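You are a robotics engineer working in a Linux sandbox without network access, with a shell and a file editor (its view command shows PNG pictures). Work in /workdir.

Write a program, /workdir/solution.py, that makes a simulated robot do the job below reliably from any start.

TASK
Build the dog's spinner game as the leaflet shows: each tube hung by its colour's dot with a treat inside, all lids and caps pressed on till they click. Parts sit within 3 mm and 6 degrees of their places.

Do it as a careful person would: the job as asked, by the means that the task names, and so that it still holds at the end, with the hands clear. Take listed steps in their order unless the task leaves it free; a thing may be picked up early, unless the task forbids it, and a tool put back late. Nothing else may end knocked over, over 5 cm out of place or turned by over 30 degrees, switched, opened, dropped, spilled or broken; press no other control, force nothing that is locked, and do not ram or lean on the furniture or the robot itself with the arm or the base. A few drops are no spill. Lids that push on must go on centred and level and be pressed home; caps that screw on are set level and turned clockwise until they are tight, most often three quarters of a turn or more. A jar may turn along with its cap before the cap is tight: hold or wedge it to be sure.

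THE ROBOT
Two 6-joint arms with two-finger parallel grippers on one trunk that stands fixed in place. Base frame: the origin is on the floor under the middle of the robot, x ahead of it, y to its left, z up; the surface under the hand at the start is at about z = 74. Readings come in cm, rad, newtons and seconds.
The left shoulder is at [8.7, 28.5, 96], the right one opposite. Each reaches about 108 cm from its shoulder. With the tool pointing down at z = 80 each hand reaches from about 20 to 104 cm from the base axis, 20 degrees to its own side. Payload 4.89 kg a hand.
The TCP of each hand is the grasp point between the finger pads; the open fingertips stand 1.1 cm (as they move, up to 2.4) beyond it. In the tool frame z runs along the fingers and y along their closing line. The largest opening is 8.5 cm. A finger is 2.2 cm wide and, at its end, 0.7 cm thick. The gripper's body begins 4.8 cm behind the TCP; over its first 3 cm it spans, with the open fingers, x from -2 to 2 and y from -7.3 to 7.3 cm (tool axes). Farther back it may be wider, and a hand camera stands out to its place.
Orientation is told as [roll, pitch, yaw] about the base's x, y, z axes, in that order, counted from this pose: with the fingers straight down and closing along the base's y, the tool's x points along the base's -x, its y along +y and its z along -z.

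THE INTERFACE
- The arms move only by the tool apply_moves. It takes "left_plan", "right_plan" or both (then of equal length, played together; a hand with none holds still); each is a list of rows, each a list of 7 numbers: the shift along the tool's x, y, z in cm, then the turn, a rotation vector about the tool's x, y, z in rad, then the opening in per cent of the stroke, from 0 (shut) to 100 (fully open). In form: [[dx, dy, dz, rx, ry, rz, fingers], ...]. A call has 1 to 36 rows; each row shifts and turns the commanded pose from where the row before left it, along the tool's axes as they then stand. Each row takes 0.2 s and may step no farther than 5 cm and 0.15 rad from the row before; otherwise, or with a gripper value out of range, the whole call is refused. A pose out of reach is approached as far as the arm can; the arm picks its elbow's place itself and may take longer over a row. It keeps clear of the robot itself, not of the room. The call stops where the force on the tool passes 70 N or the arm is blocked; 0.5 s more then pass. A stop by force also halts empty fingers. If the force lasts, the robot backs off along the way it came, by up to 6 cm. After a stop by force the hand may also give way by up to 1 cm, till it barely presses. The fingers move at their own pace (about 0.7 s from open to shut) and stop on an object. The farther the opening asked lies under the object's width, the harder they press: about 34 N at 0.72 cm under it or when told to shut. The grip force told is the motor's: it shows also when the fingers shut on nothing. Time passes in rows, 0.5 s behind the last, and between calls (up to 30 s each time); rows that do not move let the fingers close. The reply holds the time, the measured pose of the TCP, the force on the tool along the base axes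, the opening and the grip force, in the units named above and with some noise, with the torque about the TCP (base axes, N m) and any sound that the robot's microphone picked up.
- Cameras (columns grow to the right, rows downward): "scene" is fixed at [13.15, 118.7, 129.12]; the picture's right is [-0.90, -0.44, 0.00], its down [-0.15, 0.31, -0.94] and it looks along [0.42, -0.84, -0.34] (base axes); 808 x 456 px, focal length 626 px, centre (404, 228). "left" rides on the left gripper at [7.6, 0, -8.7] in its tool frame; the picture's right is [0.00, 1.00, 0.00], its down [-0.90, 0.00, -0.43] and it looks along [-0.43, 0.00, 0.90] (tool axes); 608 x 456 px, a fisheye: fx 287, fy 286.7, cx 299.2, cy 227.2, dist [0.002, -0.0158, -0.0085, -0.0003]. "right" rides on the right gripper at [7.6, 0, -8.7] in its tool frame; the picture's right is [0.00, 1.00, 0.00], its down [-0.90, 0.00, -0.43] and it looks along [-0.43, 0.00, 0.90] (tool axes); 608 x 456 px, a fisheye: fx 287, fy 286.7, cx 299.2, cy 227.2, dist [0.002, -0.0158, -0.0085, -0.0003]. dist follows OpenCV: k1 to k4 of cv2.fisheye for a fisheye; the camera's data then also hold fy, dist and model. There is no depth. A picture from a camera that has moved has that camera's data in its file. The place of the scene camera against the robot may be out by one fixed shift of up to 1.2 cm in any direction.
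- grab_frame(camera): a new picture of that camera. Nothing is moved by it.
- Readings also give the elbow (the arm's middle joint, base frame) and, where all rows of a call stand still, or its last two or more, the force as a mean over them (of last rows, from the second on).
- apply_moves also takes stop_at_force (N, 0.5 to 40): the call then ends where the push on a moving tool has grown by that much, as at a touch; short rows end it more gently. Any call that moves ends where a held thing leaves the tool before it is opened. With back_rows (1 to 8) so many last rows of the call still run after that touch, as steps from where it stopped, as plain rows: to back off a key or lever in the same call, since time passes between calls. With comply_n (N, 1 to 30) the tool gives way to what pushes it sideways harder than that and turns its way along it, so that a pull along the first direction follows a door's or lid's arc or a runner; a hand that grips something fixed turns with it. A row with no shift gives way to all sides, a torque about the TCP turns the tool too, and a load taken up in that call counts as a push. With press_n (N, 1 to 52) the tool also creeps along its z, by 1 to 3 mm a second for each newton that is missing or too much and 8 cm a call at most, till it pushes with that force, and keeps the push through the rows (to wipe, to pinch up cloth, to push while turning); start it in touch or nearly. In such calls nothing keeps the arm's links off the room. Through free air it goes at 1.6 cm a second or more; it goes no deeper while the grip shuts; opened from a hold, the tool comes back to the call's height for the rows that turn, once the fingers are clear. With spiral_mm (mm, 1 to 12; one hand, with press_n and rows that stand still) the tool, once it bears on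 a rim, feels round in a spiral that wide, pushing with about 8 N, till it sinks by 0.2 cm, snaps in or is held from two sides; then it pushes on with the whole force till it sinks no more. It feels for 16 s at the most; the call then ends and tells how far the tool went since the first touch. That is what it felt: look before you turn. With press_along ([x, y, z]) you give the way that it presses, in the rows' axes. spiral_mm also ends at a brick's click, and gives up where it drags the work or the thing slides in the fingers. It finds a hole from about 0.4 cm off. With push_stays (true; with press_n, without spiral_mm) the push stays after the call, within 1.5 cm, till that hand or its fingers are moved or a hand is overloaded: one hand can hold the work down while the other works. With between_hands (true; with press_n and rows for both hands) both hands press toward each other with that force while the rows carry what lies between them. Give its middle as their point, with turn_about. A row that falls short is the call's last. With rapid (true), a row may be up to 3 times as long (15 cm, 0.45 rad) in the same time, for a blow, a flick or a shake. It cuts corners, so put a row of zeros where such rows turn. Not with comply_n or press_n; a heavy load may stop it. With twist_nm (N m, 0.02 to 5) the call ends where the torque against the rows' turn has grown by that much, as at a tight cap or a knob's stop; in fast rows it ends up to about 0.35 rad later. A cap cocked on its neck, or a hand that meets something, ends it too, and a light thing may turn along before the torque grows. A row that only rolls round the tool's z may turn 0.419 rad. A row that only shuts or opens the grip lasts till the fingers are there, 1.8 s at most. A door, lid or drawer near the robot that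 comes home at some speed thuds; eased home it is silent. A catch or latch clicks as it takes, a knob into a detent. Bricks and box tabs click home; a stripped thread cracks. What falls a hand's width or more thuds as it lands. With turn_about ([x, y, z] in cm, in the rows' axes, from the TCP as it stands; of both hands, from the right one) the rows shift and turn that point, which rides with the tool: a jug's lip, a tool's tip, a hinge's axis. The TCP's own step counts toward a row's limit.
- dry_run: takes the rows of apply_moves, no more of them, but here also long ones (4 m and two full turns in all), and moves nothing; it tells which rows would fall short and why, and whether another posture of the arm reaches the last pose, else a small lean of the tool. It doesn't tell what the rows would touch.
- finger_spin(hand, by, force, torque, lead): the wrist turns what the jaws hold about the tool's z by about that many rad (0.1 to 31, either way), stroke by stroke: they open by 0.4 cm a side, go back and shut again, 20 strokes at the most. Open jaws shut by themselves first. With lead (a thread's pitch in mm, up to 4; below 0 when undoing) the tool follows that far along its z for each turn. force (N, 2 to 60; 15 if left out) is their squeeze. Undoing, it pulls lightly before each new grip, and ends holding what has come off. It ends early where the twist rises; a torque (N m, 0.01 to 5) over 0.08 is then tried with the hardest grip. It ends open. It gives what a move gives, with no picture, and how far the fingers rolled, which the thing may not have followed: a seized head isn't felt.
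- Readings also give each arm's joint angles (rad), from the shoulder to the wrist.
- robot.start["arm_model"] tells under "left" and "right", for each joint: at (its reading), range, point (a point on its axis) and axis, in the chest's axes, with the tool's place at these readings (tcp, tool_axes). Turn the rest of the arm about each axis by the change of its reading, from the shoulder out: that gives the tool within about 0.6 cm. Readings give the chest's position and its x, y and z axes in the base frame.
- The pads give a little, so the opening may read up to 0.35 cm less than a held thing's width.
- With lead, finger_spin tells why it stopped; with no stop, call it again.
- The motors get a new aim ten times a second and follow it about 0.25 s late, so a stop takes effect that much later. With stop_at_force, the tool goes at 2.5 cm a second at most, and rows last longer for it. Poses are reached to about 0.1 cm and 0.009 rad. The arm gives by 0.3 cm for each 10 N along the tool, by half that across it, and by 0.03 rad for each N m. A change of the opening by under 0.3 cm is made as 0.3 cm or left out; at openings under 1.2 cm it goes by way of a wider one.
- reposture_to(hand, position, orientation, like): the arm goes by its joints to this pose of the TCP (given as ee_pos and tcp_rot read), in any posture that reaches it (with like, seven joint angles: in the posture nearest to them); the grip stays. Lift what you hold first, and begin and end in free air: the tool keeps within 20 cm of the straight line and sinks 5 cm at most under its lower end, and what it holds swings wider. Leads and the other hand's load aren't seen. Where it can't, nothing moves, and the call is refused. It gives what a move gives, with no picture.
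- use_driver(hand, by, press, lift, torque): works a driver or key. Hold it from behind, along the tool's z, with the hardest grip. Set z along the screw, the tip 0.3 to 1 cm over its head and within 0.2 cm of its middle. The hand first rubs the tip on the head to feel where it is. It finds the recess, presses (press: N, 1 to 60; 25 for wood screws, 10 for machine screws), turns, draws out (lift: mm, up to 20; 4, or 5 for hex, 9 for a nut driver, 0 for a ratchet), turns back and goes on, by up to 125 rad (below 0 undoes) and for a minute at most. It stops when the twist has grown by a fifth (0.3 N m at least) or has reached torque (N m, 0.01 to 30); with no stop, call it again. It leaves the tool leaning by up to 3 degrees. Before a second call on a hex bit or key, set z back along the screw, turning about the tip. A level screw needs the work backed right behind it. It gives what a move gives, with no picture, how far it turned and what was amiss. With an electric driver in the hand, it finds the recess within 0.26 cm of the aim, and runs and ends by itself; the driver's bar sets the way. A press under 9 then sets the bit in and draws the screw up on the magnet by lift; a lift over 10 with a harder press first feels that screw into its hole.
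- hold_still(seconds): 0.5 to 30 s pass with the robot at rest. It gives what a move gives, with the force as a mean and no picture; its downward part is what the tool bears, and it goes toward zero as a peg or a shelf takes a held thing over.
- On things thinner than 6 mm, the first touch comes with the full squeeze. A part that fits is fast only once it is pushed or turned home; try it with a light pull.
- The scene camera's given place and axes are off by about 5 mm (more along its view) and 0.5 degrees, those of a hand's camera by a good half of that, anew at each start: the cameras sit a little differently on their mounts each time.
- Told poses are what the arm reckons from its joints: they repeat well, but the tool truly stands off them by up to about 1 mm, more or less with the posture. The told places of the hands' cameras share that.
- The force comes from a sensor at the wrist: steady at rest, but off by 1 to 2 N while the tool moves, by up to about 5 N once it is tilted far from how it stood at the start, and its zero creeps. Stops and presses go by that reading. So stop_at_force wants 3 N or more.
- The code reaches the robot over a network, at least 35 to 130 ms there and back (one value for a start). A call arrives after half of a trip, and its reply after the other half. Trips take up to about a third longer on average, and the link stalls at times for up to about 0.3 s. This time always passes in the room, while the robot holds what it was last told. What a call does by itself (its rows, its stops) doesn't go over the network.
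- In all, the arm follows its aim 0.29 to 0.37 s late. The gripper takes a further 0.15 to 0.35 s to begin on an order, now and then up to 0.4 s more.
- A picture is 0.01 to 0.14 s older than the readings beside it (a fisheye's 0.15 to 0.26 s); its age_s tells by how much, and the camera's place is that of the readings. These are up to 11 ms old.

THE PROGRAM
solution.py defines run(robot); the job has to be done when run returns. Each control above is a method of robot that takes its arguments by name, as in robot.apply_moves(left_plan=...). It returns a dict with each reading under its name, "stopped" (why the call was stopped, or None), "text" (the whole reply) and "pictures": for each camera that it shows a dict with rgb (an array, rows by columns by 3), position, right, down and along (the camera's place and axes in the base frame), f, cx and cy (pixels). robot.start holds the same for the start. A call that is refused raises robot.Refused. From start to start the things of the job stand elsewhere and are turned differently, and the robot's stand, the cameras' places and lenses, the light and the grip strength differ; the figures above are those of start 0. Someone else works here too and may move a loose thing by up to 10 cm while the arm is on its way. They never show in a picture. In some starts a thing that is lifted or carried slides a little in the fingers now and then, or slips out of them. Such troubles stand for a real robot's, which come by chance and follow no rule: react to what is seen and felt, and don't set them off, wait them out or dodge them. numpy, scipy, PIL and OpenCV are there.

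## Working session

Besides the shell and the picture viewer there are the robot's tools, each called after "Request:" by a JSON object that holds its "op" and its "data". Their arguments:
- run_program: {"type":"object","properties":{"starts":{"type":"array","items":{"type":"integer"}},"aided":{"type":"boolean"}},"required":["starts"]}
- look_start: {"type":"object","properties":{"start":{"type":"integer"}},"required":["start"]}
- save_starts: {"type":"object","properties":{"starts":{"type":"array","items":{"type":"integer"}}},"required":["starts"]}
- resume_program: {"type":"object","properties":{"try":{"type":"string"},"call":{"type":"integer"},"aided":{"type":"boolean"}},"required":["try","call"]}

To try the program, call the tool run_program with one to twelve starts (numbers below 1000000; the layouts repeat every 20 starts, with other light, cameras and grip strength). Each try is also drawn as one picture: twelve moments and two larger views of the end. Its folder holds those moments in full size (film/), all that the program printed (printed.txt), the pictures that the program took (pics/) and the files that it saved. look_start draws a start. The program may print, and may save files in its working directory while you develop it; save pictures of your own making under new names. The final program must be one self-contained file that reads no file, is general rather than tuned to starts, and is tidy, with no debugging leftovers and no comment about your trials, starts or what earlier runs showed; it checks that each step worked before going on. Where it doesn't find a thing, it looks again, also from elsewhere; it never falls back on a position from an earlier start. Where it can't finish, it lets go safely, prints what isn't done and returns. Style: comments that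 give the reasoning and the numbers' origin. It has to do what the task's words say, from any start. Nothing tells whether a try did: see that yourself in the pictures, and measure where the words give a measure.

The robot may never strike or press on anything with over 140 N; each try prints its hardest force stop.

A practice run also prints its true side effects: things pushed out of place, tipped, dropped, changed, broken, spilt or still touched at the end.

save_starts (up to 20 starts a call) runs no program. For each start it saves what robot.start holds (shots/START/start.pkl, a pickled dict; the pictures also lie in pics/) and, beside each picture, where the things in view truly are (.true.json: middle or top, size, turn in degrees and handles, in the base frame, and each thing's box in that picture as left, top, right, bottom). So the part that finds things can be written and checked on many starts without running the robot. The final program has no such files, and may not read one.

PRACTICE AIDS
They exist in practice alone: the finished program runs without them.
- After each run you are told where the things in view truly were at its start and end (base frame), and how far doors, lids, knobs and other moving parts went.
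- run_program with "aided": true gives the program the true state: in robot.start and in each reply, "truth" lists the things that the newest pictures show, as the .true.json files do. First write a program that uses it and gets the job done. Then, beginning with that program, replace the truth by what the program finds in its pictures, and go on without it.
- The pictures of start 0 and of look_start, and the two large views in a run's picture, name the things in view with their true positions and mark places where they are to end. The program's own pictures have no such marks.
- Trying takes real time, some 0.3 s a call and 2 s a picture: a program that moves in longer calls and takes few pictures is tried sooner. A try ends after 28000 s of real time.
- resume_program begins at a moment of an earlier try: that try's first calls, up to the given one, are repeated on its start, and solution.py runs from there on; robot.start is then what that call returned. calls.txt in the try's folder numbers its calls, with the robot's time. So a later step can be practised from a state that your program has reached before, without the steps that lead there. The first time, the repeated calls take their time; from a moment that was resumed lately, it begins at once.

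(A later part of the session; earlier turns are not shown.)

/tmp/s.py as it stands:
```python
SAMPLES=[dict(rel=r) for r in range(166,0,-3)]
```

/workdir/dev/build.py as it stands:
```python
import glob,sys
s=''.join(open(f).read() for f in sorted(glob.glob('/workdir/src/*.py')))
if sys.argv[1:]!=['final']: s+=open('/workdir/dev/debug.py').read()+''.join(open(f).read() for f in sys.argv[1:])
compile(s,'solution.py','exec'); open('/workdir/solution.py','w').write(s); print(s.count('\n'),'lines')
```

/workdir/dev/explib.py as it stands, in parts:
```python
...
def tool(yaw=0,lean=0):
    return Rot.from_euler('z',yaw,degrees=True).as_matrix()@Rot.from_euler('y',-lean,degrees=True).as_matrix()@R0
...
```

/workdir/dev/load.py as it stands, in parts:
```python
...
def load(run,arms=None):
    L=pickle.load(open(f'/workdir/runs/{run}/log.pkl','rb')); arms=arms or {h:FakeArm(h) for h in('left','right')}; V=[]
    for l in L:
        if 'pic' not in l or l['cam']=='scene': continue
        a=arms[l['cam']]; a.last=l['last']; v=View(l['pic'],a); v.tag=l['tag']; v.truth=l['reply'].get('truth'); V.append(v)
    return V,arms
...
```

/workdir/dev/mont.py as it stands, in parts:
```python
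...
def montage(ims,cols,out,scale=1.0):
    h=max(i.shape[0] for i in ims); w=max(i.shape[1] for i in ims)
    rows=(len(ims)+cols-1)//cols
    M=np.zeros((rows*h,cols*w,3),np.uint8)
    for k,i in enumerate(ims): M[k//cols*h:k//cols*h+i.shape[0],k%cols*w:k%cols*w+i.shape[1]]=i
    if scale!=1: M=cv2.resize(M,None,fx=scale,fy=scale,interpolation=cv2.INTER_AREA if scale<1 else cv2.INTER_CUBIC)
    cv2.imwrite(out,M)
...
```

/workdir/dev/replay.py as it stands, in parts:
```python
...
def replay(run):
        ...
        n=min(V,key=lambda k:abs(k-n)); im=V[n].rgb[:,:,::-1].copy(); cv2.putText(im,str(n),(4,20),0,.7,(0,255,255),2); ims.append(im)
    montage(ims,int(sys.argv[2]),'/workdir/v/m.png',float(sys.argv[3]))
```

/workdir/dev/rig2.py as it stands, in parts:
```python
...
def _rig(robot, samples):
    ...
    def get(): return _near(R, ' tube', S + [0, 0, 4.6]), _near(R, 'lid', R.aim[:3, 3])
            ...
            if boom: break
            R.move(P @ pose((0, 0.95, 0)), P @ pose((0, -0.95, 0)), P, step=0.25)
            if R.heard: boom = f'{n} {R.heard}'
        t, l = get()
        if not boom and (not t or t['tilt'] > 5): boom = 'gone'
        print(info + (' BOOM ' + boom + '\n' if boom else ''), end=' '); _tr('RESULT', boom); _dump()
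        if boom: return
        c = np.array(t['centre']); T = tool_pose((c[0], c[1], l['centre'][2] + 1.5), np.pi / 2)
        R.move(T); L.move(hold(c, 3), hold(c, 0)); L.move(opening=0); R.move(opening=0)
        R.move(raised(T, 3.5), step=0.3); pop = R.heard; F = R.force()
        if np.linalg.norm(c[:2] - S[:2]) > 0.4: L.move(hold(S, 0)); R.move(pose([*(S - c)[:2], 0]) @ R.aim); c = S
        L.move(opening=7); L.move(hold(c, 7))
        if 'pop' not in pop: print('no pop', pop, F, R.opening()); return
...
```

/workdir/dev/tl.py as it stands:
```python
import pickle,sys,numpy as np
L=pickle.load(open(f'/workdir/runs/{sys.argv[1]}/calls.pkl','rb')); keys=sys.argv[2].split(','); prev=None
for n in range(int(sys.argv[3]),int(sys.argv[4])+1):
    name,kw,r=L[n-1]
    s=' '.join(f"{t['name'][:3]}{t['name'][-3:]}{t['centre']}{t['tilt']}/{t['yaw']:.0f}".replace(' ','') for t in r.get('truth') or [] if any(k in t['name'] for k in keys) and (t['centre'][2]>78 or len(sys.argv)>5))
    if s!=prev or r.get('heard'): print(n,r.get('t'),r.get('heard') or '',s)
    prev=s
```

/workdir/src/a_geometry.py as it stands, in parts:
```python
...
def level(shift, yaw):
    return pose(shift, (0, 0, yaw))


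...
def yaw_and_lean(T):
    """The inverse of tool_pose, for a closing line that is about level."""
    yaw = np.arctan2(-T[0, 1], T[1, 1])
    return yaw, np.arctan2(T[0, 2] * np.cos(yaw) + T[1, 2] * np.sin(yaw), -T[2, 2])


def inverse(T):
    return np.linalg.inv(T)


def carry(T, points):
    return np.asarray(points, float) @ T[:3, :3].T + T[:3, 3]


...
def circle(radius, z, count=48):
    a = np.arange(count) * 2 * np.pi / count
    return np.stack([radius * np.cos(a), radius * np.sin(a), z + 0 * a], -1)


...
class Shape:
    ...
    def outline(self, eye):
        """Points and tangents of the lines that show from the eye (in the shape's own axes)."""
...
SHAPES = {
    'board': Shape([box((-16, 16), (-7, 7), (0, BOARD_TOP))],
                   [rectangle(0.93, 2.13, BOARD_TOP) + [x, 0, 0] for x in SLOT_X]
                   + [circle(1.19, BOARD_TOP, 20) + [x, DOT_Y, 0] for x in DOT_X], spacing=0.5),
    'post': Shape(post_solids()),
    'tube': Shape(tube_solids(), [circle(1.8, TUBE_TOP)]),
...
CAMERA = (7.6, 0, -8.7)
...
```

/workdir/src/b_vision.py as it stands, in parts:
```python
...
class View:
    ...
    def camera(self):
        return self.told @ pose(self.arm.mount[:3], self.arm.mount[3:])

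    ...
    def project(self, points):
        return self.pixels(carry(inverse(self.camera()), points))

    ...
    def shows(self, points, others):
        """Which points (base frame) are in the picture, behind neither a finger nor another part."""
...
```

```bash
cd /workdir; python3 -c "import mujoco" 2>&1 | tail -1
python3 - <<'E'
import pickle,glob,numpy as np
rows=[];dd=[]
for d in ['026_start24','027_start24','027_start31','028_start24','029_start24']:
    L=pickle.load(open(f'runs/{d}/calls.pkl','rb')); prev=0
    for n,(name,kw,r) in enumerate(L,1):
        if 'right_opening' not in r: continue
        g=r['right_grip_force']>20
        l=[t for t in r['truth'] if t['name']=='tube lid' and np.linalg.norm(np.array(t['centre'])-r['right_ee_pos'])<2.5]
        if g and l and 'pop' in (r.get('heard') or ''): rows.append((round((l[0]['yaw']-np.degrees(r['right_tcp_rot'][2]))%180),r['right_opening'],d[-2:]))
        t=[t for t in r['truth'] if t['name'].endswith(' tube') and l and np.linalg.norm(np.array(t['centre'])-l[0]['centre'])<4.36]
        if t and not g and t[0]['tilt']==0: dd.append(np.array(l[0]['centre'])-t[0]['centre'])
        prev=g
print(sorted(rows)); dd=np.array(dd); print(len(dd),(abs(dd[:,:2])>0.05).mean(0),dd[:,2].mean())
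E
python3 dev/tl.py 029_start24 red,lid 146 159 all| cut -c1-150; grep SAMPLE runs/029_start24/trace.txt runs/028_start24/trace.txt | cut -c28-190
```

```text
[(40, 4.85, '31'), (46, 4.77, '31'), (54, 4.88, '31'), (61, 4.92, '31'), (69, 4.85, '31'), (80, 4.85, '31'), (84, 4.88, '31'), (97, 4.88, '31'), (98, 4.88, '31'), (102, 4.81, '31'), (106, 4.77, '31'), (106, 4.77, '31'), (113, 4.88, '31'), (121, 4.92, '31'), (127, 4.87, '24'), (132, 4.81, '31'), (142, 4.87, '24'), (151, 4.93, '24'), (151, 4.93, '24'), (153, 4.93, '24'), (155, 4.87, '24'), (156, 4.87, '24'), (158, 4.88, '31'), (158, 4.88, '31'), (163, 4.79, '24'), (163, 4.79, '24'), (163, 4.79, '24'), (164, 4.76, '24'), (165, 4.76, '24'), (165, 4.76, '24'), (165, 4.76, '24'), (165, 4.76, '24'), (166, 4.76, '24'), (167, 4.79, '24')]
355 [0.01126761 0.        ] 4.299999999999997
146 511.9  redube[60.7,9.8,81.2]0/105 tublid[60.9,9.8,88.9]0/-107
147 513.3  redube[60.7,9.8,81.2]0/105 tublid[60.9,9.8,88.9]0/-110
148 515.9  redube[60.7,9.8,81.2]0/105 tublid[60.7,9.8,85.6]0/-110
149 517.7  redube[60.7,9.8,81.2]0/105 tublid[60.8,9.8,85.6]0/-110
151 521.0 snap redube[60.8,9.8,81.2]0/105 tublid[60.8,9.8,85.5]0/-109
152 522.3  redube[60.7,9.7,81.2]0/105 tublid[60.7,9.8,85.5]0/-109
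153 524.0  redube[60.7,9.7,81.2]0/105 tublid[60.7,9.7,85.5]0/-109
155 529.7  redube[60.8,9.7,81.2]0/106 tublid[60.8,9.7,85.5]0/-108
156 534.1  redube[60.7,9.7,81.2]0/107 tublid[60.7,9.7,85.5]0/-108
158 542.7  redube[76.1,12.6,76.3]88/33 tublid[73.8,16.3,76.4]88/-149
159 547.1  redube[76.2,12.7,76.2]88/33 tublid[73.9,16.3,76.4]88/-149
[8] SAMPLE 165 0 [0. 0.] 0 (array([-0.53, -0.28, 14.83]), array([-1.77, -0.32, 18.54]))
[30] SAMPLE 162 1 [-0.01 -0.  ] 0 (array([-1.02, -0.46, 14.97]), array([-1.24, -1.67, 19.86]))
[50] SAMPLE 160 0 [0. 0.] 0 (array([ 0.44,  0.13, 14.79]), array([-0.82, -1.09, 20.22]))
[70] SAMPLE 157 0 [0. 0.] 0 (array([-1.29, -0.89, 14.78]), array([-1.49, -1.22, 19.64]))
[90] SAMPLE 154 0 [0. 0.] 0 (array([-2.46, -1.67, 15.24]), array([-1.26, -1.53, 20.5 ]))
[112] SAMPLE 152 0 [0. 0.] 0 (array([-1.85, -1.86, 15.39]), array([-2.15, -1.71, 20.25]))
[132] SAMPLE 147 0 [0. 0.] 0 (array([-1.89, -1.92, 15.24]), array([-1.2 , -1.95, 21.46]))
[152] SAMPLE 146 0 [0. 0.] 0 (array([-2.12, -1.37, 15.12]), array([-1.17, -1.75, 18.53]))
[8] SAMPLE 177 0 [0. 0.] 0 (array([-0.68, -0.49, 15.08]), array([-1.3 , -0.84, 18.18]))
```

```bash
cd /workdir
echo "SAMPLES=[dict(rel=150+r,nudges=9) for r in (15,13,11,9,17,14,12,10,16,18,13,15,11,8,14,12,16,10,17,13,19,7,19,20)]" > /tmp/s.py; sed -i 's/R.move(T); L.move(hold(c, 3)/R.move(T)\n        if abs(t["yaw"] - 90) > 5: R.move(opening=0); R.move(raised(T, 0.3)); R.move(tool_pose(R.aim[:3, 3], (180 - t["yaw"]) * DEG)); R.move(raised(R.aim, -0.3)); R.move(opening=6.4); R.move(T)\n        L.move(hold(c, 3)/' dev/rig2.py; python3 dev/build.py dev/rig2.py /tmp/s.py
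```

```text
1491 lines
```

Request:
{"op": "resume_program", "data": {"try": "027_start24", "call": 85, "aided": true}}

```text
start 24: the program ran to its end; ended at 1551 s after 518 calls; force stops 0; side effects: none; picture: runs/030_start24/film.png
truly, at the start (base frame, cm): spinner board middle [61.2, 9.9, 75.3], turned -91.0 degrees; forked post middle [49.5, -32.4, 79.6], turned -53.0 degrees; forked post middle [41.8, -38.6, 79.6], turned -109.0 degrees; forked post middle [68.4, -25.5, 79.6], turned -53.0 degrees; forked post middle [56.9, -33.9, 79.6], turned -141.0 degrees; red tube middle [55.5, -15.5, 78.6], turned 8.0 degrees; treat ball middle [49.3, 15.5, 75.1], turned -97.0 degrees; yellow tube middle [70.2, -12.8, 78.6], turned -121.0 degrees; treat ball middle [38.6, 7.1, 75.1], turned 66.0 degrees; blue tube middle [45.8, -15.2, 78.6], turned 48.0 degrees; treat ball middle [38.6, -2.8, 75.1], turned 9.0 degrees; post cap middle [67.4, 31.7, 74.8], turned -87.0 degrees; post cap middle [64.1, 37.5, 74.8], turned 102.0 degrees; post cap middle [50.6, 33.4, 74.8], turned 74.0 degrees; post cap middle [57.0, 35.7, 74.8], turned 19.0 degrees; tube lid middle [43.3, 38.0, 74.7], turned -176.0 degrees
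truly, at the end (base frame, cm): spinner board middle [61.2, 9.9, 75.3], turned -91.0 degrees; forked post middle [49.5, -32.4, 79.6], turned -53.0 degrees; forked post middle [41.8, -38.6, 79.6], turned -109.0 degrees; forked post middle [68.4, -25.5, 79.6], turned -53.0 degrees; forked post middle [56.9, -33.9, 79.6], turned -141.0 degrees; red tube middle [55.6, 9.3, 78.8], turned 65.0 degrees; treat ball middle [49.3, 15.5, 75.1], turned -97.0 degrees; yellow tube middle [70.2, -12.8, 78.6], turned -121.0 degrees; treat ball middle [38.6, 7.1, 75.1], turned 66.0 degrees; blue tube middle [45.8, -15.2, 78.6], turned 48.0 degrees; treat ball middle [38.6, -2.8, 75.1], turned 9.0 degrees; post cap middle [67.4, 31.7, 74.8], turned -87.0 degrees; post cap middle [64.1, 37.5, 74.8], turned 102.0 degrees; post cap middle [50.6, 33.4, 74.8], turned 74.0 degrees; post cap middle [57.0, 35.7, 74.8], turned 19.0 degrees; tube lid middle [59.5, 7.4, 79.1], turned -115.0 degrees
164 164 162 160 167 164 162 160 166 167 163 166 161 161 163 162 166 160 168 164 170 BOOM 0 thud
```

```bash
cd /workdir
for s in 26 27 32 34; do echo == $s; grep -m1 -B9 "SETBACK" runs/023_start$s/trace.txt | cut -c1-150; grep -c SETBACK runs/023_start$s/trace.txt; done
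```

```text
== 26
[145]    move r z 86.24 miss [0. 0. 0.] F [-1.27  0.4   0.88] op 5.15 0.0  
[145] PICK treat left [51.93 12.93 74.01] yaw/lean [-0.  0.] w 2.2 4.2 cost 0.0
[149]    measure treat 1.0 at [51.97 12.95 75.11] tilt 0.0 | err [ 0.07 -0.05  0.01] tt 0
[150]    move l z 76.73 miss [ 0.03 -0.    0.1 ] F [ 0.34 -0.25  0.62] op 4.17 0.1  
[151]    measure treat 0.93 at [52.04 12.99 75.1 ] tilt 0.0 | err [ 0.14 -0.01  0.  ] tt 0
[152]    move l z 76.74 miss [ 0. -0.  0.] F [ 0.28 -0.18  0.73] op 2.41 1.9  stopped in row 2 (left hand): the held thing left the tool; the commande
[153]    measure treat 0.56 at [52.   12.81 75.04] tilt 0.0 | err [ 0.1  -0.09  0.04] tt 1
[153]    load [-0.06 -0.14  1.7 ] [0.11 0.11]
[153] INSTALL treat 0
[156] SETBACK the treat is not in the fingers
3
== 27
[182]    load [-0.16 -0.1   1.76] [ 0.23 -0.17]
[182]    board 0.97 at [68.84  4.98 75.37] tilt 0.2 | err [-0.06 -0.02  0.07] tt 0 yaw -0.1
[183]    move l z 90.34 miss [ 0.16 -0.02 -0.05] F [ 0.12 -0.27  0.03] op 2.11 4.6  
[184]    move l z 90.35 miss [ 0.16 -0.02 -0.06] F [ 0.1  -0.15  0.16] op 3.24 0.0  
[184] PICK treat right [48.9  -5.53 74.01] yaw/lean [30.  0.] w 2.2 4.2 cost 0.1
[188]    measure treat 1.0 at [48.93 -5.44 75.11] tilt 0.0 | err [0.03 0.06 0.01] tt 0
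[189]    move r z 76.84 miss [ 0.05 -0.01 -0.01] F [-0.12 -0.28  0.07] op 4.25 0.1  
[190]    measure treat 0.98 at [48.92 -5.42 75.1 ] tilt 0.0 | err [0.02 0.08 0.  ] tt 0
[191]    move r z 76.84 miss [ 0.05 -0.02 -0.01] F [-0.2  -0.23  0.12] op 2.89 0.4  
[192] SETBACK the treat is not in the fingers
3
== 32
[194]    load [-0.1   0.11  1.85] [-0.  0.]
[194]    board 0.95 at [78.43  7.27 75.36] tilt 0.1 | err [-0.07  0.07  0.06] tt 0 yaw -0.1
[195]    move l z 90.47 miss [ 0.06 -0.08 -0.04] F [-0.03  0.1  -0.46] op 2.11 4.5  
[196]    move l z 90.47 miss [ 0.06 -0.09 -0.04] F [ 0.03  0.43 -0.2 ] op 3.24 0.0 thud 
[196] PICK treat right [ 68.47 -12.42  74.01] yaw/lean [-0.  0.] w 2.2 4.2 cost 0.0
[200]    measure treat 1.0 at [ 68.51 -12.48  75.11] tilt 0.0 | err [ 0.01 -0.08  0.01] tt 0
[201]    move r z 76.82 miss [ 0.   -0.03  0.02] F [-0.03 -0.14 -0.31] op 4.15 0.1  
[202]    measure treat 1.0 at [ 68.57 -12.42  75.11] tilt 0.0 | err [ 0.07 -0.02  0.01] tt 0
[203]    move r z 76.83 miss [ 0.  0. -0.] F [ 0.   -0.24 -0.19] op 1.99 0.1  stopped in row 2 (right hand): the held thing left the tool; the command
[204] SETBACK the treat is not in the fingers
3
== 34
[165]    load [-0.11  0.07  1.8 ] [-9.86  0.17]
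[165]    board 0.86 at [85.1  -0.22 75.43] tilt 0.1 | err [ 0.   -0.02  0.13] tt 0 yaw 0.5
[166]    move r z 90.4 miss [-0.09 -0.02  0.01] F [-0.29  0.51 -0.49] op 2.08 7.2  
[167]    move r z 90.41 miss [-0.09 -0.02  0.  ] F [-0.3   0.48 -0.41] op 3.16 0.2 thud 
[167] PICK treat right [ 75.26 -22.35  74.02] yaw/lean [-0. 10.] w 2.2 4.2 cost 1.0
[170]    measure treat 1.0 at [ 75.36 -22.25  75.12] tilt 0.0 | err [0.06 0.05 0.02] tt 0
[171]    move r z 76.85 miss [-0.01 -0.05 -0.  ] F [-0.21  0.39 -0.29] op 4.16 0.0  
[172]    measure treat 1.0 at [ 75.45 -22.26  75.12] tilt 0.0 | err [0.15 0.04 0.02] tt 0
[173]    move r z 76.85 miss [0. 0. 0.] F [-0.21  0.3  -0.3 ] op 2.92 0.3  stopped in row 2 (right hand): the held thing left the tool; the commanded 
[174] SETBACK the treat is not in the fingers
3
```

```bash
cd /workdir; for s in 25 28 29; do echo == $s; grep -m1 -B75 "SETBACK" runs/023_start$s/trace.txt | tac | sed '/PICK/q' | tac | grep -v "load\|board" | cut -c1-140 | head -22;  done
```

```text
== 25
[137] PICK tube right [ 80.34 -25.85  74.23] yaw/lean [40.  0.] w 4.2 6.2 cost 0.1
[140]    measure tube 0.72 at [ 80.34 -25.81  78.83] tilt 0.0 | err [-0.06 -0.01  0.23] tt 0 yaw 0.6
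[141]    move r z 81.95 miss [-0.02  0.    0.02] F [0.39 0.01 0.24] op 6.19 0.1  
[142]    measure tube 0.61 at [ 80.4  -25.73  78.81] tilt 0.0 | err [0.   0.07 0.21] tt 0 yaw 0.2
[143]    move r z 81.97 miss [-0.03 -0.   -0.  ] F [ 0.38 -0.04  0.31] op 4.21 32.8  
[144]    measure tube 0.67 at [ 80.42 -25.75  78.78] tilt 0.3 | err [0.02 0.05 0.18] tt 0 yaw 0.4
[144] INSTALL tube 1
[147]    measure tube 0.64 at [68.47 -2.99 93.13] tilt 0.2 | err [-0.03  0.01 -0.07] tt 0 yaw -0.4
[147]    measure post 0.79 at [68.42  1.19 80.66] tilt 0.1 | err [ 0.02 -0.01  0.06] tt 0 yaw 0.3
[147]    measure post nan at [68.48 -7.02 80.53] tilt 2.0 | err [-0.02 -0.42 -0.07] tt 0 yaw -0.1
[148]    move r z 89.89 miss [-0.01 -0.01  0.04] F [ 0.38 -0.16  0.03] op 4.21 32.2  
[149]    measure tube 0.62 at [68.38 -3.03 86.42] tilt 0.3 | err [-0.02 -0.03 -0.08] tt 0 yaw -0.7
[149]    measure post 0.71 at [68.42  1.16 80.62] tilt 0.1 | err [ 0.02 -0.04  0.02] tt 0 yaw 0.2
[149]    measure post nan at [68.47 -7.03 80.5 ] tilt 2.0 | err [-0.03 -0.43 -0.1 ] tt 0 yaw -0.1
[150]    move r z 88.38 miss [ 0.01  0.04 -2.46] F [ 0.2 -0.2 -0.2] op 4.21 33.3  TOUCH
[154]    measure tube 0.5 at [68.37 -3.02 93.47] tilt 1.0 | err [-0.03  0.08 -0.13] tt 4 yaw -0.4
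[154]    measure post 0.75 at [68.41  1.17 80.63] tilt 0.2 | err [ 0.01 -0.03  0.03] tt 0 yaw 0.2
[154]    measure post nan at [68.46 -7.03 80.51] tilt 2.0 | err [-0.04 -0.43 -0.09] tt 0 yaw -0.1
[155]    move r z 90.1 miss [-0.07 -0.04 -0.11] F [ 0.3  -0.04 -0.29] op 4.21 32.4  
[156]    measure tube 0.48 at [68.39 -3.08 86.6 ] tilt 0.7 | err [-0.01  0.02 -0.1 ] tt 3 yaw -0.5
[156]    measure tube 0.6 at [68.37 -3.18 86.6 ] tilt 2.6 | err [-0.03 -0.08 -0.1 ] tt 3 yaw -0.6
[156]    measure post 0.72 at [68.44  1.15 80.62] tilt 0.0 | err [ 0.04 -0.05  0.02] tt 0 yaw 0.2
== 28
[117] PICK tube right [ 65.37 -35.45  74.03] yaw/lean [55.  0.] w 4.2 6.2 cost 0.1
[120]    measure tube 0.76 at [ 65.29 -35.44  78.63] tilt 0.0 | err [-0.01 -0.04  0.03] tt 0 yaw -0.1
[121]    move r z 81.8 miss [ 0.03  0.01 -0.03] F [-0.13  0.26  0.59] op 6.16 0.2  
[122]    measure tube 0.7 at [ 65.34 -35.32  78.61] tilt 0.0 | err [0.04 0.08 0.01] tt 0 yaw -0.4
[123]    move r z 81.8 miss [ 0.04  0.04 -0.04] F [-0.17  0.27  0.52] op 6.16 0.0  
[124]    move r z 81.81 miss [ 0.03  0.03 -0.05] F [-0.23  0.11  1.95] op 4.22 38.1  
[125]    measure tube 0.66 at [ 65.31 -35.32  78.63] tilt 0.3 | err [0.01 0.08 0.03] tt 0 yaw -0.4
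[125] INSTALL tube 0
[128]    measure tube 0.72 at [70.45 -3.1  93.47] tilt 0.3 | err [ 0.05  0.   -0.03] tt 0 yaw -0.4
[128]    measure post nan at [70.48  0.52 80.54] tilt 1.3 | err [ 0.58 -0.58 -0.06] tt 0 yaw -0.2
[128]    measure post 0.49 at [70.11 -6.72 80.58] tilt 2.2 | err [ 0.21 -0.02 -0.02] tt 0 yaw -0.2
[129]    move r z 89.68 miss [-0.03 -0.01  0.01] F [-0.04  0.02  0.03] op 4.22 38.6  
[130]    measure tube 0.66 at [70.42 -3.05 86.45] tilt 0.2 | err [ 0.02  0.05 -0.05] tt 0 yaw -0.2
[130]    measure post nan at [70.45  0.55 80.55] tilt 1.3 | err [ 0.55 -0.55 -0.05] tt 0 yaw -0.2
[130]    measure post 0.48 at [70.1  -6.68 80.59] tilt 2.2 | err [ 0.2   0.02 -0.01] tt 0 yaw -0.1
[131]    move r z 88.59 miss [ 0.04 -0.06 -2.88] F [-0.4  0.4  0. ] op 4.22 37.9  TOUCH
[135]    measure tube 0.63 at [70.35 -3.08 93.8 ] tilt 0.9 | err [0.05 0.02 0.1 ] tt 2 yaw -0.2
[135]    measure post nan at [70.47  0.52 80.54] tilt 1.3 | err [ 0.57 -0.58 -0.06] tt 0 yaw -0.2
[135]    measure post 0.54 at [70.11 -6.7  80.58] tilt 2.3 | err [ 0.21 -0.   -0.02] tt 0 yaw -0.1
[136]    move r z 89.64 miss [ 0.    0.02 -0.1 ] F [-0.36  0.27  0.2 ] op 4.22 37.8  
[137]    measure tube 0.6 at [70.21 -3.08 86.51] tilt 0.3 | err [0.01 0.12 0.11] tt 1 yaw -0.4
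[137]    measure post nan at [70.46  0.55 80.56] tilt 1.3 | err [ 0.56 -0.55 -0.04] tt 0 yaw -0.2
== 29
[131] PICK tube right [ 64.96 -32.07  74.05] yaw/lean [2. 0.] w 4.2 6.2 cost 0.0
[134]    measure tube 0.78 at [ 65.01 -32.03  78.65] tilt 0.0 | err [ 0.11 -0.03  0.05] tt 0 yaw 0.2
[135]    move r z 81.79 miss [-0.02 -0.02 -0.  ] F [-0.2  -0.55 -0.26] op 6.17 0.1  
[136]    measure tube 0.8 at [ 65.04 -31.99  78.68] tilt 0.0 | err [0.14 0.01 0.08] tt 0 yaw -0.0
[137]    move r z 81.81 miss [-0.02 -0.02 -0.02] F [-0.32 -0.65 -0.03] op 4.2 39.6  
[138]    measure tube 0.75 at [ 65.02 -32.04  78.69] tilt 0.2 | err [ 0.12 -0.04  0.09] tt 0 yaw -0.2
[138] INSTALL tube 1
[141]    measure tube 0.72 at [59.58 -7.76 93.63] tilt 0.6 | err [-0.02 -0.06  0.13] tt 1 yaw -0.4
[141]    measure post nan at [59.74 -3.8  80.65] tilt 1.9 | err [ 0.24 -0.    0.05] tt 0 yaw 0.1
[141]    measure post 0.56 at [ 59.65 -11.67  80.62] tilt 1.3 | err [ 0.15 -0.07  0.02] tt 0 yaw -0.2
[142]    move r z 89.65 miss [ 0.02 -0.05 -0.01] F [-0.66 -0.58 -0.52] op 4.12 37.9  
[143]    measure tube 0.61 at [59.64 -7.84 86.53] tilt 0.7 | err [ 0.04 -0.04  0.13] tt 1 yaw 7.3
[143]    measure post nan at [59.73 -3.8  80.66] tilt 1.9 | err [ 0.23 -0.    0.06] tt 0 yaw 0.1
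[143]    measure post 0.5 at [ 59.62 -11.65  80.63] tilt 1.4 | err [ 0.12 -0.05  0.03] tt 0 yaw -0.2
[144]    move r z 88.36 miss [-0.01 -0.1  -2.69] F [-0.7 -0.5 -1.1] op 4.12 36.9  TOUCH
[148]    measure tube 0.53 at [59.55 -7.72 93.54] tilt 0.9 | err [ 0.05 -0.02  0.04] tt 3 yaw 7.3
[148]    measure post nan at [59.74 -3.78 80.67] tilt 1.9 | err [0.24 0.02 0.07] tt 0 yaw 0.1
[148]    measure post 0.58 at [ 59.67 -11.65  80.64] tilt 1.1 | err [ 0.17 -0.05  0.04] tt 0 yaw -0.1
[149]    move r z 89.74 miss [ 0.08  0.05 -0.  ] F [-1.11 -0.65 -0.57] op 4.12 37.6  
[150]    measure tube 0.59 at [59.52 -7.75 86.52] tilt 0.6 | err [ 0.02 -0.05  0.02] tt 2 yaw 7.5
[150]    measure post nan at [59.7  -3.8  80.66] tilt 1.9 | err [ 0.2  -0.    0.06] tt 0 yaw 0.1
[150]    measure post 0.64 at [ 59.63 -11.65  80.63] tilt 0.9 | err [ 0.13 -0.05  0.03] tt 0 yaw -0.2
```

```bash
cd /workdir; python3 - <<'E'
import pickle,numpy as np,glob
for s,ns,h in ((26,(150,152,154),'left'),(27,(189,191),'right'),(32,(201,203),'right'),(34,(171,173,175),'right')):
    L=pickle.load(open(f'runs/023_start{s}/calls.pkl','rb')); print('==',s)
    for n in ns:
        name,kw,r=L[n-1]
        if name!='apply_moves': continue
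        p=np.array(r[h+'_ee_pos']); t=min([t for t in r['truth'] if 'treat ball' in t['name']],key=lambda t:np.linalg.norm(p[:2]-t['centre'][:2]))
        print(n,r['t'],p,len(kw[h+'_plan']),kw[h+'_plan'][-1][6],r[h+'_opening'],r[h+'_grip_force'],t['centre'],r['stopped'])
print()
for d in sorted(glob.glob('runs/023_*')):
    L=pickle.load(open(d+'/calls.pkl','rb')); o=[]
    for n,(name,kw,r) in enumerate(L,1):
        for h in('left','right'):
            pl=kw.get(h+'_plan')
            if pl and len(pl)==2 and 22<pl[0][6]<23.5:
                k=[x[2] for x in L[n:n+8] if x[0]=='apply_moves'][:3]
                o.append(f"{h[0]} dt{r['t']-L[n-3][2].get('t',0):.1f} {r[h+'_opening']}/{r[h+'_grip_force']}{'S' if r['stopped'] else ''}>"+','.join(f"{x[h+'_opening']}/{x[h+'_grip_force']}" for x in k[:2]))
    print(d[-2:],' | '.join(o))
E
cat runs/023_start34/printed.txt | tail -5
```

```text
== 26
150 288.2 [51.94 12.95 76.73] 7 49.237984 4.17 0.1 [51.9, 13.0, 75.1] None
152 290.4 [51.94 12.95 76.74] 2 22.626026 2.41 1.9 [51.9, 12.9, 75.0] stopped in row 2 (left hand): the held thing left the tool; the commanded pose is now the measured one
154 292.4 [51.92 12.95 91.77] 6 22.626026 1.96 1.2 [51.8, 12.9, 90.0] None
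== 27
189 346.6 [48.89 -5.47 76.84] 7 49.237984 4.25 0.1 [48.9, -5.5, 75.1] None
191 348.9 [48.89 -5.48 76.84] 2 22.626026 2.89 0.4 [49.0, -5.5, 75.0] None
== 32
201 402.4 [ 68.51 -12.51  76.82] 7 49.237984 4.15 0.1 [68.5, -12.4, 75.1] None
203 404.7 [ 68.51 -12.52  76.83] 2 22.626026 1.99 0.1 [68.5, -12.4, 75.0] stopped in row 2 (right hand): the held thing left the tool; the commanded pose is now the measured one
== 34
171 331.1 [ 75.07 -22.3   76.85] 7 49.237984 4.16 0.0 [75.3, -22.3, 75.1] None
173 333.5 [ 75.07 -22.29  76.85] 2 22.626026 2.92 0.3 [75.3, -22.3, 74.9] stopped in row 2 (right hand): the held thing left the tool; the commanded pose is now the measured one
175 335.3 [ 75.07 -22.29  76.86] 2 57.678781 4.96 0.0 [75.3, -22.3, 74.9] None

22 l dt1.9 2.12/3.3>2.12/3.7,2.12/3.4 | l dt1.7 2.12/4.0>2.12/3.6,2.12/3.7 | l dt2.1 2.12/3.6>2.12/3.9,2.12/3.9
24 l dt1.9 2.13/6.1>2.13/5.8,2.13/6.2 | r dt1.6 2.13/3.2>2.13/4.1,2.13/4.2 | l dt1.7 2.13/3.8>2.13/4.3,2.13/3.9
25 
26 l dt2.2 2.41/1.9S>1.96/1.2,1.96/0.6 | l dt1.6 2.13/4.3>2.13/4.0,2.13/3.8 | r dt1.6 2.13/4.2>2.13/4.7,2.13/4.3
27 r dt1.5 2.11/4.7>2.11/4.5,2.11/4.5 | l dt1.5 2.11/4.5>2.11/4.1,2.11/3.6 | r dt2.3 2.89/0.4>4.84/0.0,4.84/0.1 | r dt400.6 1.99/1.5>1.99/1.2,1.99/1.2
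28 
29 
30 r dt354.9 2.13/5.0>2.13/4.7,2.13/4.8 | l dt1.7 2.13/4.2>2.13/4.4,2.13/4.3 | r dt1.8 2.13/3.9>2.13/3.6,2.13/4.2
31 r dt1.6 2.11/3.9>2.11/4.1,2.11/3.9 | l dt1.8 2.11/3.5>2.11/3.4,2.11/3.7 | l dt1.7 2.11/3.3>2.11/2.9,2.11/3.0
32 l dt1.7 2.11/5.5>2.11/5.1,2.11/5.0 | l dt1.7 2.11/5.0>2.11/4.9,2.11/4.7 | r dt2.3 1.99/0.1S>3.96/0.1,3.96/0.1 | r dt1.7 1.99/1.3>1.99/1.0,1.99/1.4
33 r dt209.9 1.98/0.0>8.48/0.0,8.48/0.1
34 r dt1.9 2.08/7.4>2.08/7.4,2.08/7.1 | r dt2.4 2.92/0.3S>4.96/0.0,4.96/0.1 | r dt2.0 2.08/7.5>2.08/7.4,2.08/7.4
Setback: the treat is not in the fingers
Setback: the treat is not between the fingers
Setback: the treat is not between the fingers
Not done: 1 treats, 3 lids, 4 caps
```

```bash
cd /workdir; python3 - <<'E'
import sys; sys.path.insert(0,'dev')
from replay import *
ims=[]
for s,ns in ((34,(172,174)),(27,(190,192)),(32,(202,204)),(26,(151,153))):
    V,_,_=replay(f'023_start{s}')
    for n in ns:
        im=V[n].rgb[170:370,190:410,::-1].copy(); im=cv2.resize(im,None,fx=1.4,fy=1.4,interpolation=cv2.INTER_CUBIC); cv2.putText(im,f'{s} {n}',(4,20),0,.6,(0,255,255),2); ims.append(im)
montage(ims,4,'/workdir/v/m.png',1)
E
```

```text
(no output)
```

View /workdir/v/m.png

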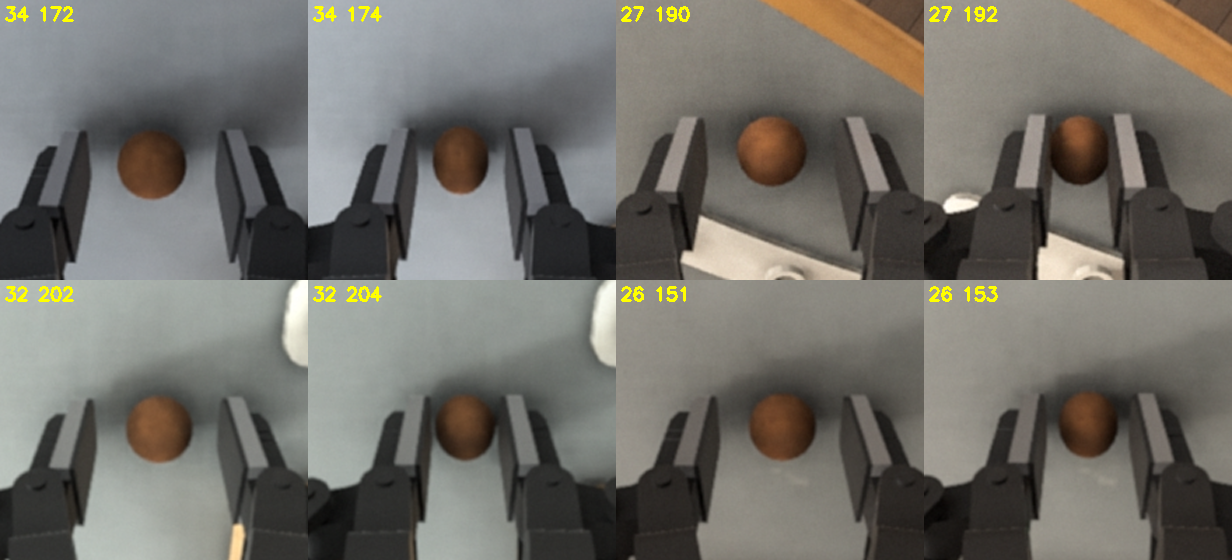

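```bash
cd /workdir
python3 - <<'E'
import pickle,numpy as np,glob
for d in ('010_start23','023_start33'):
    tr=open(f'runs/{d}/trace.txt').read().split('\n'); i=[k for k,l in enumerate(tr) if 'SETBACK' in l][0]
    print(d,sum('PICK' in l for l in tr[:i]),'picks'); print('\n'.join(l[:150] for l in tr[i-6:i+1] if 'load' not in l))
    n=int(tr[i][1:].split(']')[0]); L=pickle.load(open(f'runs/{d}/calls.pkl','rb'))
    for m in range(n-3,n+3):
        name,kw,r=L[m-1]
        print(m,r.get('t'),r.get('right_ee_pos'),r.get('right_opening'),r.get('heard'),[(t['centre'],t['tilt']) for t in r['truth'] if 'forked' in t['name']])
for d in sorted(glob.glob('runs/023_*')+glob.glob('runs/010_*')):
    tr=open(d+'/trace.txt').read().split('\n'); out=[]; first=None
    for l in tr:
        if 'PICK' in l: first=None; kind=l.split()[2]
        if ' load ' in l:
            v=np.array([float(x) for x in l.split('load')[1].replace('[',' ').replace(']',' ').split()])
            if first is None: first=v
            elif abs(v[:3]-first[:3]).max()>0.33: out.append((l.split()[0],kind,(v-first).round(1).tolist())); first=v
    print(d[5:],sum('PICK' in l for l in tr),out)
E
```

```text
010_start23 3 picks
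[79]    measure post 0.83 at [ 76.62 -24.61  79.65] tilt 0.0 | err [ 0.02 -0.01  0.05] tt 0 yaw 0.2
[80]    move r z 83.63 miss [0.01 0.02 0.04] F [ 0.23  0.86 -0.06] op 1.82 37.9  
[81]    measure post 0.88 at [ 76.64 -24.6   79.65] tilt 0.1 | err [ 0.04 -0.    0.05] tt 0 yaw 0.6
[81] INSTALL post 2
[82]    move r z 97.17 miss [-0.    0.01  0.01] F [-0.76  0.35  0.12] op 0.0 29.6 thud stopped in row 6 (right hand): the held thing left the tool; th
[82] SETBACK the right arm did not arrive: stopped in row 6 (right hand): the held thing left the tool; the commanded pose is now the measured one
79 None None None None [([70.7, -30.2, 79.6], 0), ([80.4, 21.1, 80.6], 0), ([80.0, 13.2, 80.6], 0), ([76.6, -24.6, 79.6], 0)]
80 146.3 [76.54, -24.62, 83.63] 1.82 None [([70.7, -30.2, 79.6], 0), ([80.4, 21.1, 80.6], 0), ([80.0, 13.2, 80.6], 0), ([76.6, -24.6, 79.6], 0)]
81 None None None None [([70.7, -30.2, 79.6], 0), ([80.4, 21.1, 80.6], 0), ([80.0, 13.2, 80.6], 0), ([76.6, -24.6, 79.6], 0)]
82 148.1 [76.54, -24.63, 97.17] 0.0 thud [([70.7, -30.2, 79.6], 0), ([80.4, 21.1, 80.6], 0), ([80.0, 13.2, 80.6], 0), ([86.4, -19.1, 75.4], 91)]
83 149.6 [76.56, -24.63, 97.15] 2.01 None [([70.7, -30.2, 79.6], 0), ([80.4, 21.1, 80.6], 0), ([80.0, 13.2, 80.6], 0), ([86.2, -18.7, 74.9], 90)]
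84 152.5 [48.03, -41.97, 105.01] 8.51 None [([70.7, -30.2, 79.6], 0), ([80.4, 21.1, 80.6], 0), ([80.0, 13.2, 80.6], 0), ([86.2, -18.7, 74.9], 90)]
023_start33 4 picks
[94]    measure post 0.93 at [ 57.05 -42.22  79.66] tilt 0.0 | err [0.05 0.08 0.06] tt 0 yaw 0.1
[95]    move r z 83.65 miss [ 0.01 -0.02  0.04] F [-0.05  0.49  0.58] op 1.79 41.0  
[96]    measure post 0.94 at [ 57.05 -42.24  79.68] tilt 0.1 | err [-0.05  0.06  0.08] tt 0 yaw 0.1
[96] INSTALL post 3
[97]    move r z 97.04 miss [-0.   -0.02  0.1 ] F [-1.19  0.76  0.97] op 0.0 32.3  stopped in row 6 (right hand): the held thing left the tool; the co
[97] SETBACK the right arm did not arrive: stopped in row 6 (right hand): the held thing left the tool; the commanded pose is now the measured one
94 None None None None [([62.8, -2.2, 80.6], 0), ([57.0, -42.3, 79.6], 0), ([62.5, -10.0, 80.6], 0), ([63.1, 5.7, 80.6], 0)]
95 206.9 [57.09, -42.25, 83.65] 1.79 None [([62.8, -2.2, 80.6], 0), ([57.1, -42.3, 79.6], 0), ([62.5, -10.0, 80.6], 0), ([63.1, 5.7, 80.6], 0)]
96 None None None None [([62.8, -2.2, 80.6], 0), ([57.1, -42.3, 79.6], 0), ([62.5, -10.0, 80.6], 0), ([63.1, 5.7, 80.6], 0)]
97 208.4 [57.09, -42.24, 97.04] 0.0 None [([62.8, -2.2, 80.6], 0), ([55.1, -33.9, 76.6], 90), ([62.5, -10.0, 80.6], 0), ([63.1, 5.7, 80.6], 0)]
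98 209.9 [57.08, -42.23, 97.07] 1.98 None [([62.8, -2.2, 80.6], 0), ([53.8, -34.4, 74.9], 90), ([62.5, -10.0, 80.6], 0), ([63.1, 5.7, 80.6], 0)]
99 213.5 [48.0, -42.0, 105.08] 8.48 None [([62.8, -2.2, 80.6], 0), ([53.8, -34.4, 74.9], 90), ([62.5, -10.0, 80.6], 0), ([63.1, 5.7, 80.6], 0)]
010_start20 17 []
010_start21 4 []
010_start23 4 []
023_start22 17 []
023_start24 17 []
023_start25 7 [('[161]', 'tube', [-0.2, 0.0, 0.3, 4.3, 0.8])]
023_start26 10 []
023_start27 11 []
023_start28 6 []
023_start29 7 []
023_start30 17 []
023_start31 18 [('[119]', 'post', [0.4, 0.1, -0.3, -8.3, 0.1])]
023_start32 11 []
023_start33 5 []
023_start34 12 []
```

```bash
cd /workdir; grep SAMPLE runs/030_start24/trace.txt | awk '{printf "%s:%s ", $3,$4}'; python3 - <<'E'
import sys; sys.path.insert(0,'dev')
from replay import *
ims=[]
V,_,_=replay('023_start22')
for n,lp in ((231,(0.01,-0.14,1.65)),(234,(0.14,-0.03,1.61)),(236,(0.22,-0.03,1.62))):
    v=V[n]; T=level(carry(v.tool,lp)-[0,0,.7],0); sh=SHAPES['lid']
    s=3; im=cv2.resize(v.rgb[195:375,210:390,::-1].copy(),None,fx=s*.78,fy=s*.78,interpolation=cv2.INTER_CUBIC)
    P,_=sh.outline(carry(inverse(T),v.camera()[:3,3])); P=carry(T,P)
    for q in (v.project(P[v.shows(P,())])-[210,195]+.5)*s*.78-.5: cv2.circle(im,(int(q[0]*16),int(q[1]*16)),14,(255,0,255),-1,cv2.LINE_AA,4)
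    ims.append(im)
montage(ims,3,'/workdir/v/m.png',1)
E
```

```text
164:0 164:0 162:0 160:0 167:1 164:0 162:0 160:1 166:0 167:0 163:0 166:0 161:1 161:0 163:0 162:0 166:1 160:0 168:0 164:0 170:0 
```

View /workdir/v/m.png

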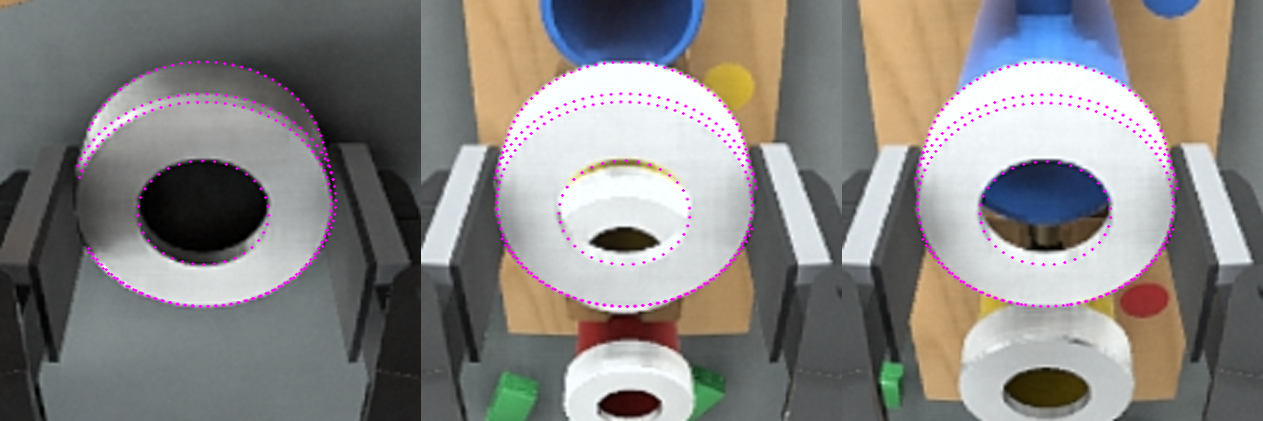

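```bash
cd /workdir; python3 - <<'E'
import sys; sys.path.insert(0,'dev')
from replay import *
for run,ns in (('023_start22',(231,234,236,29,31,33,35,38,40,42,44)),('023_start31',(221,224,226))):
  V,arms,L=replay(run); print({h:a.mount for h,a in arms.items()})
  for n in ns:
    n=min(V,key=lambda k:abs(k-n))
    v=V[n]; D=inverse(v.tool)@v.told
    print(n,v.arm.name,np.degrees(yaw_and_lean(v.tool)).round(),D[:3,3],np.degrees(Rotation.from_matrix(D[:3,:3]).as_rotvec()), v.tool[:3,:3]@(D[:3,3]-CAMERA))
E
```

```text
{'left': array([ 0.131,  0.158, -0.073,  0.002,  0.   ,  0.003]), 'right': array([ 0.032, -0.116,  0.096, -0.   , -0.001, -0.005])}
231 left [-15.  -0.] [ 7.603 -0.147 -8.725] [-20.03  -20.041  88.374] [-0.041 -0.141  0.025]
234 left [87. -0.] [ 7.734 -0.024 -8.779] [-19.975 -20.047  88.445] [ 0.018 -0.134  0.08 ]
236 left [87.  0.] [ 7.787 -0.04  -8.755] [-19.975 -19.922  88.446] [ 0.031 -0.189  0.053]
28 left [0. 0.] [ 7.59  -0.161 -8.78 ] [-19.95  -19.998  88.446] [ 0.01  -0.161  0.08 ]
30 left [-75.   0.] [ 7.514 -0.006 -8.75 ] [-19.964 -20.034  88.41 ] [ 0.016 -0.085  0.05 ]
32 left [75.  0.] [ 7.759 -0.017 -8.74 ] [-19.872 -19.986  88.416] [-0.025 -0.158  0.04 ]
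34 left [ -0. -15.] [ 7.604 -0.12  -8.78 ] [-19.962 -20.048  88.41 ] [ 0.016 -0.12   0.078]
39 right [-75.   0.] [ 7.589 -0.039 -8.735] [-19.949 -20.003  88.369] [-0.035 -0.02   0.035]
39 right [-75.   0.] [ 7.589 -0.039 -8.735] [-19.949 -20.003  88.369] [-0.035 -0.02   0.035]
41 right [75.  0.] [ 7.658  0.014 -8.735] [-19.979 -19.969  88.477] [-0.028 -0.052  0.035]
43 right [  0. -15.] [ 7.672 -0.046 -8.731] [-19.954 -19.943  88.368] [-0.061 -0.046  0.049]
{'left': array([ 0.018,  0.161,  0.155, -0.001, -0.005, -0.   ]), 'right': array([-0.217,  0.143, -0.831,  0.001, -0.006, -0.001])}
221 left [0. 0.] [ 7.722 -0.097 -8.738] [-20.079 -19.945  88.413] [-0.121 -0.097  0.038]
224 left [-85.   0.] [ 7.558 -0.123 -8.724] [-19.958 -19.877  88.362] [-0.119 -0.052  0.023]
226 left [-85.   0.] [ 7.568 -0.107 -8.744] [-19.929 -19.864  88.447] [-0.104 -0.041  0.043]
```

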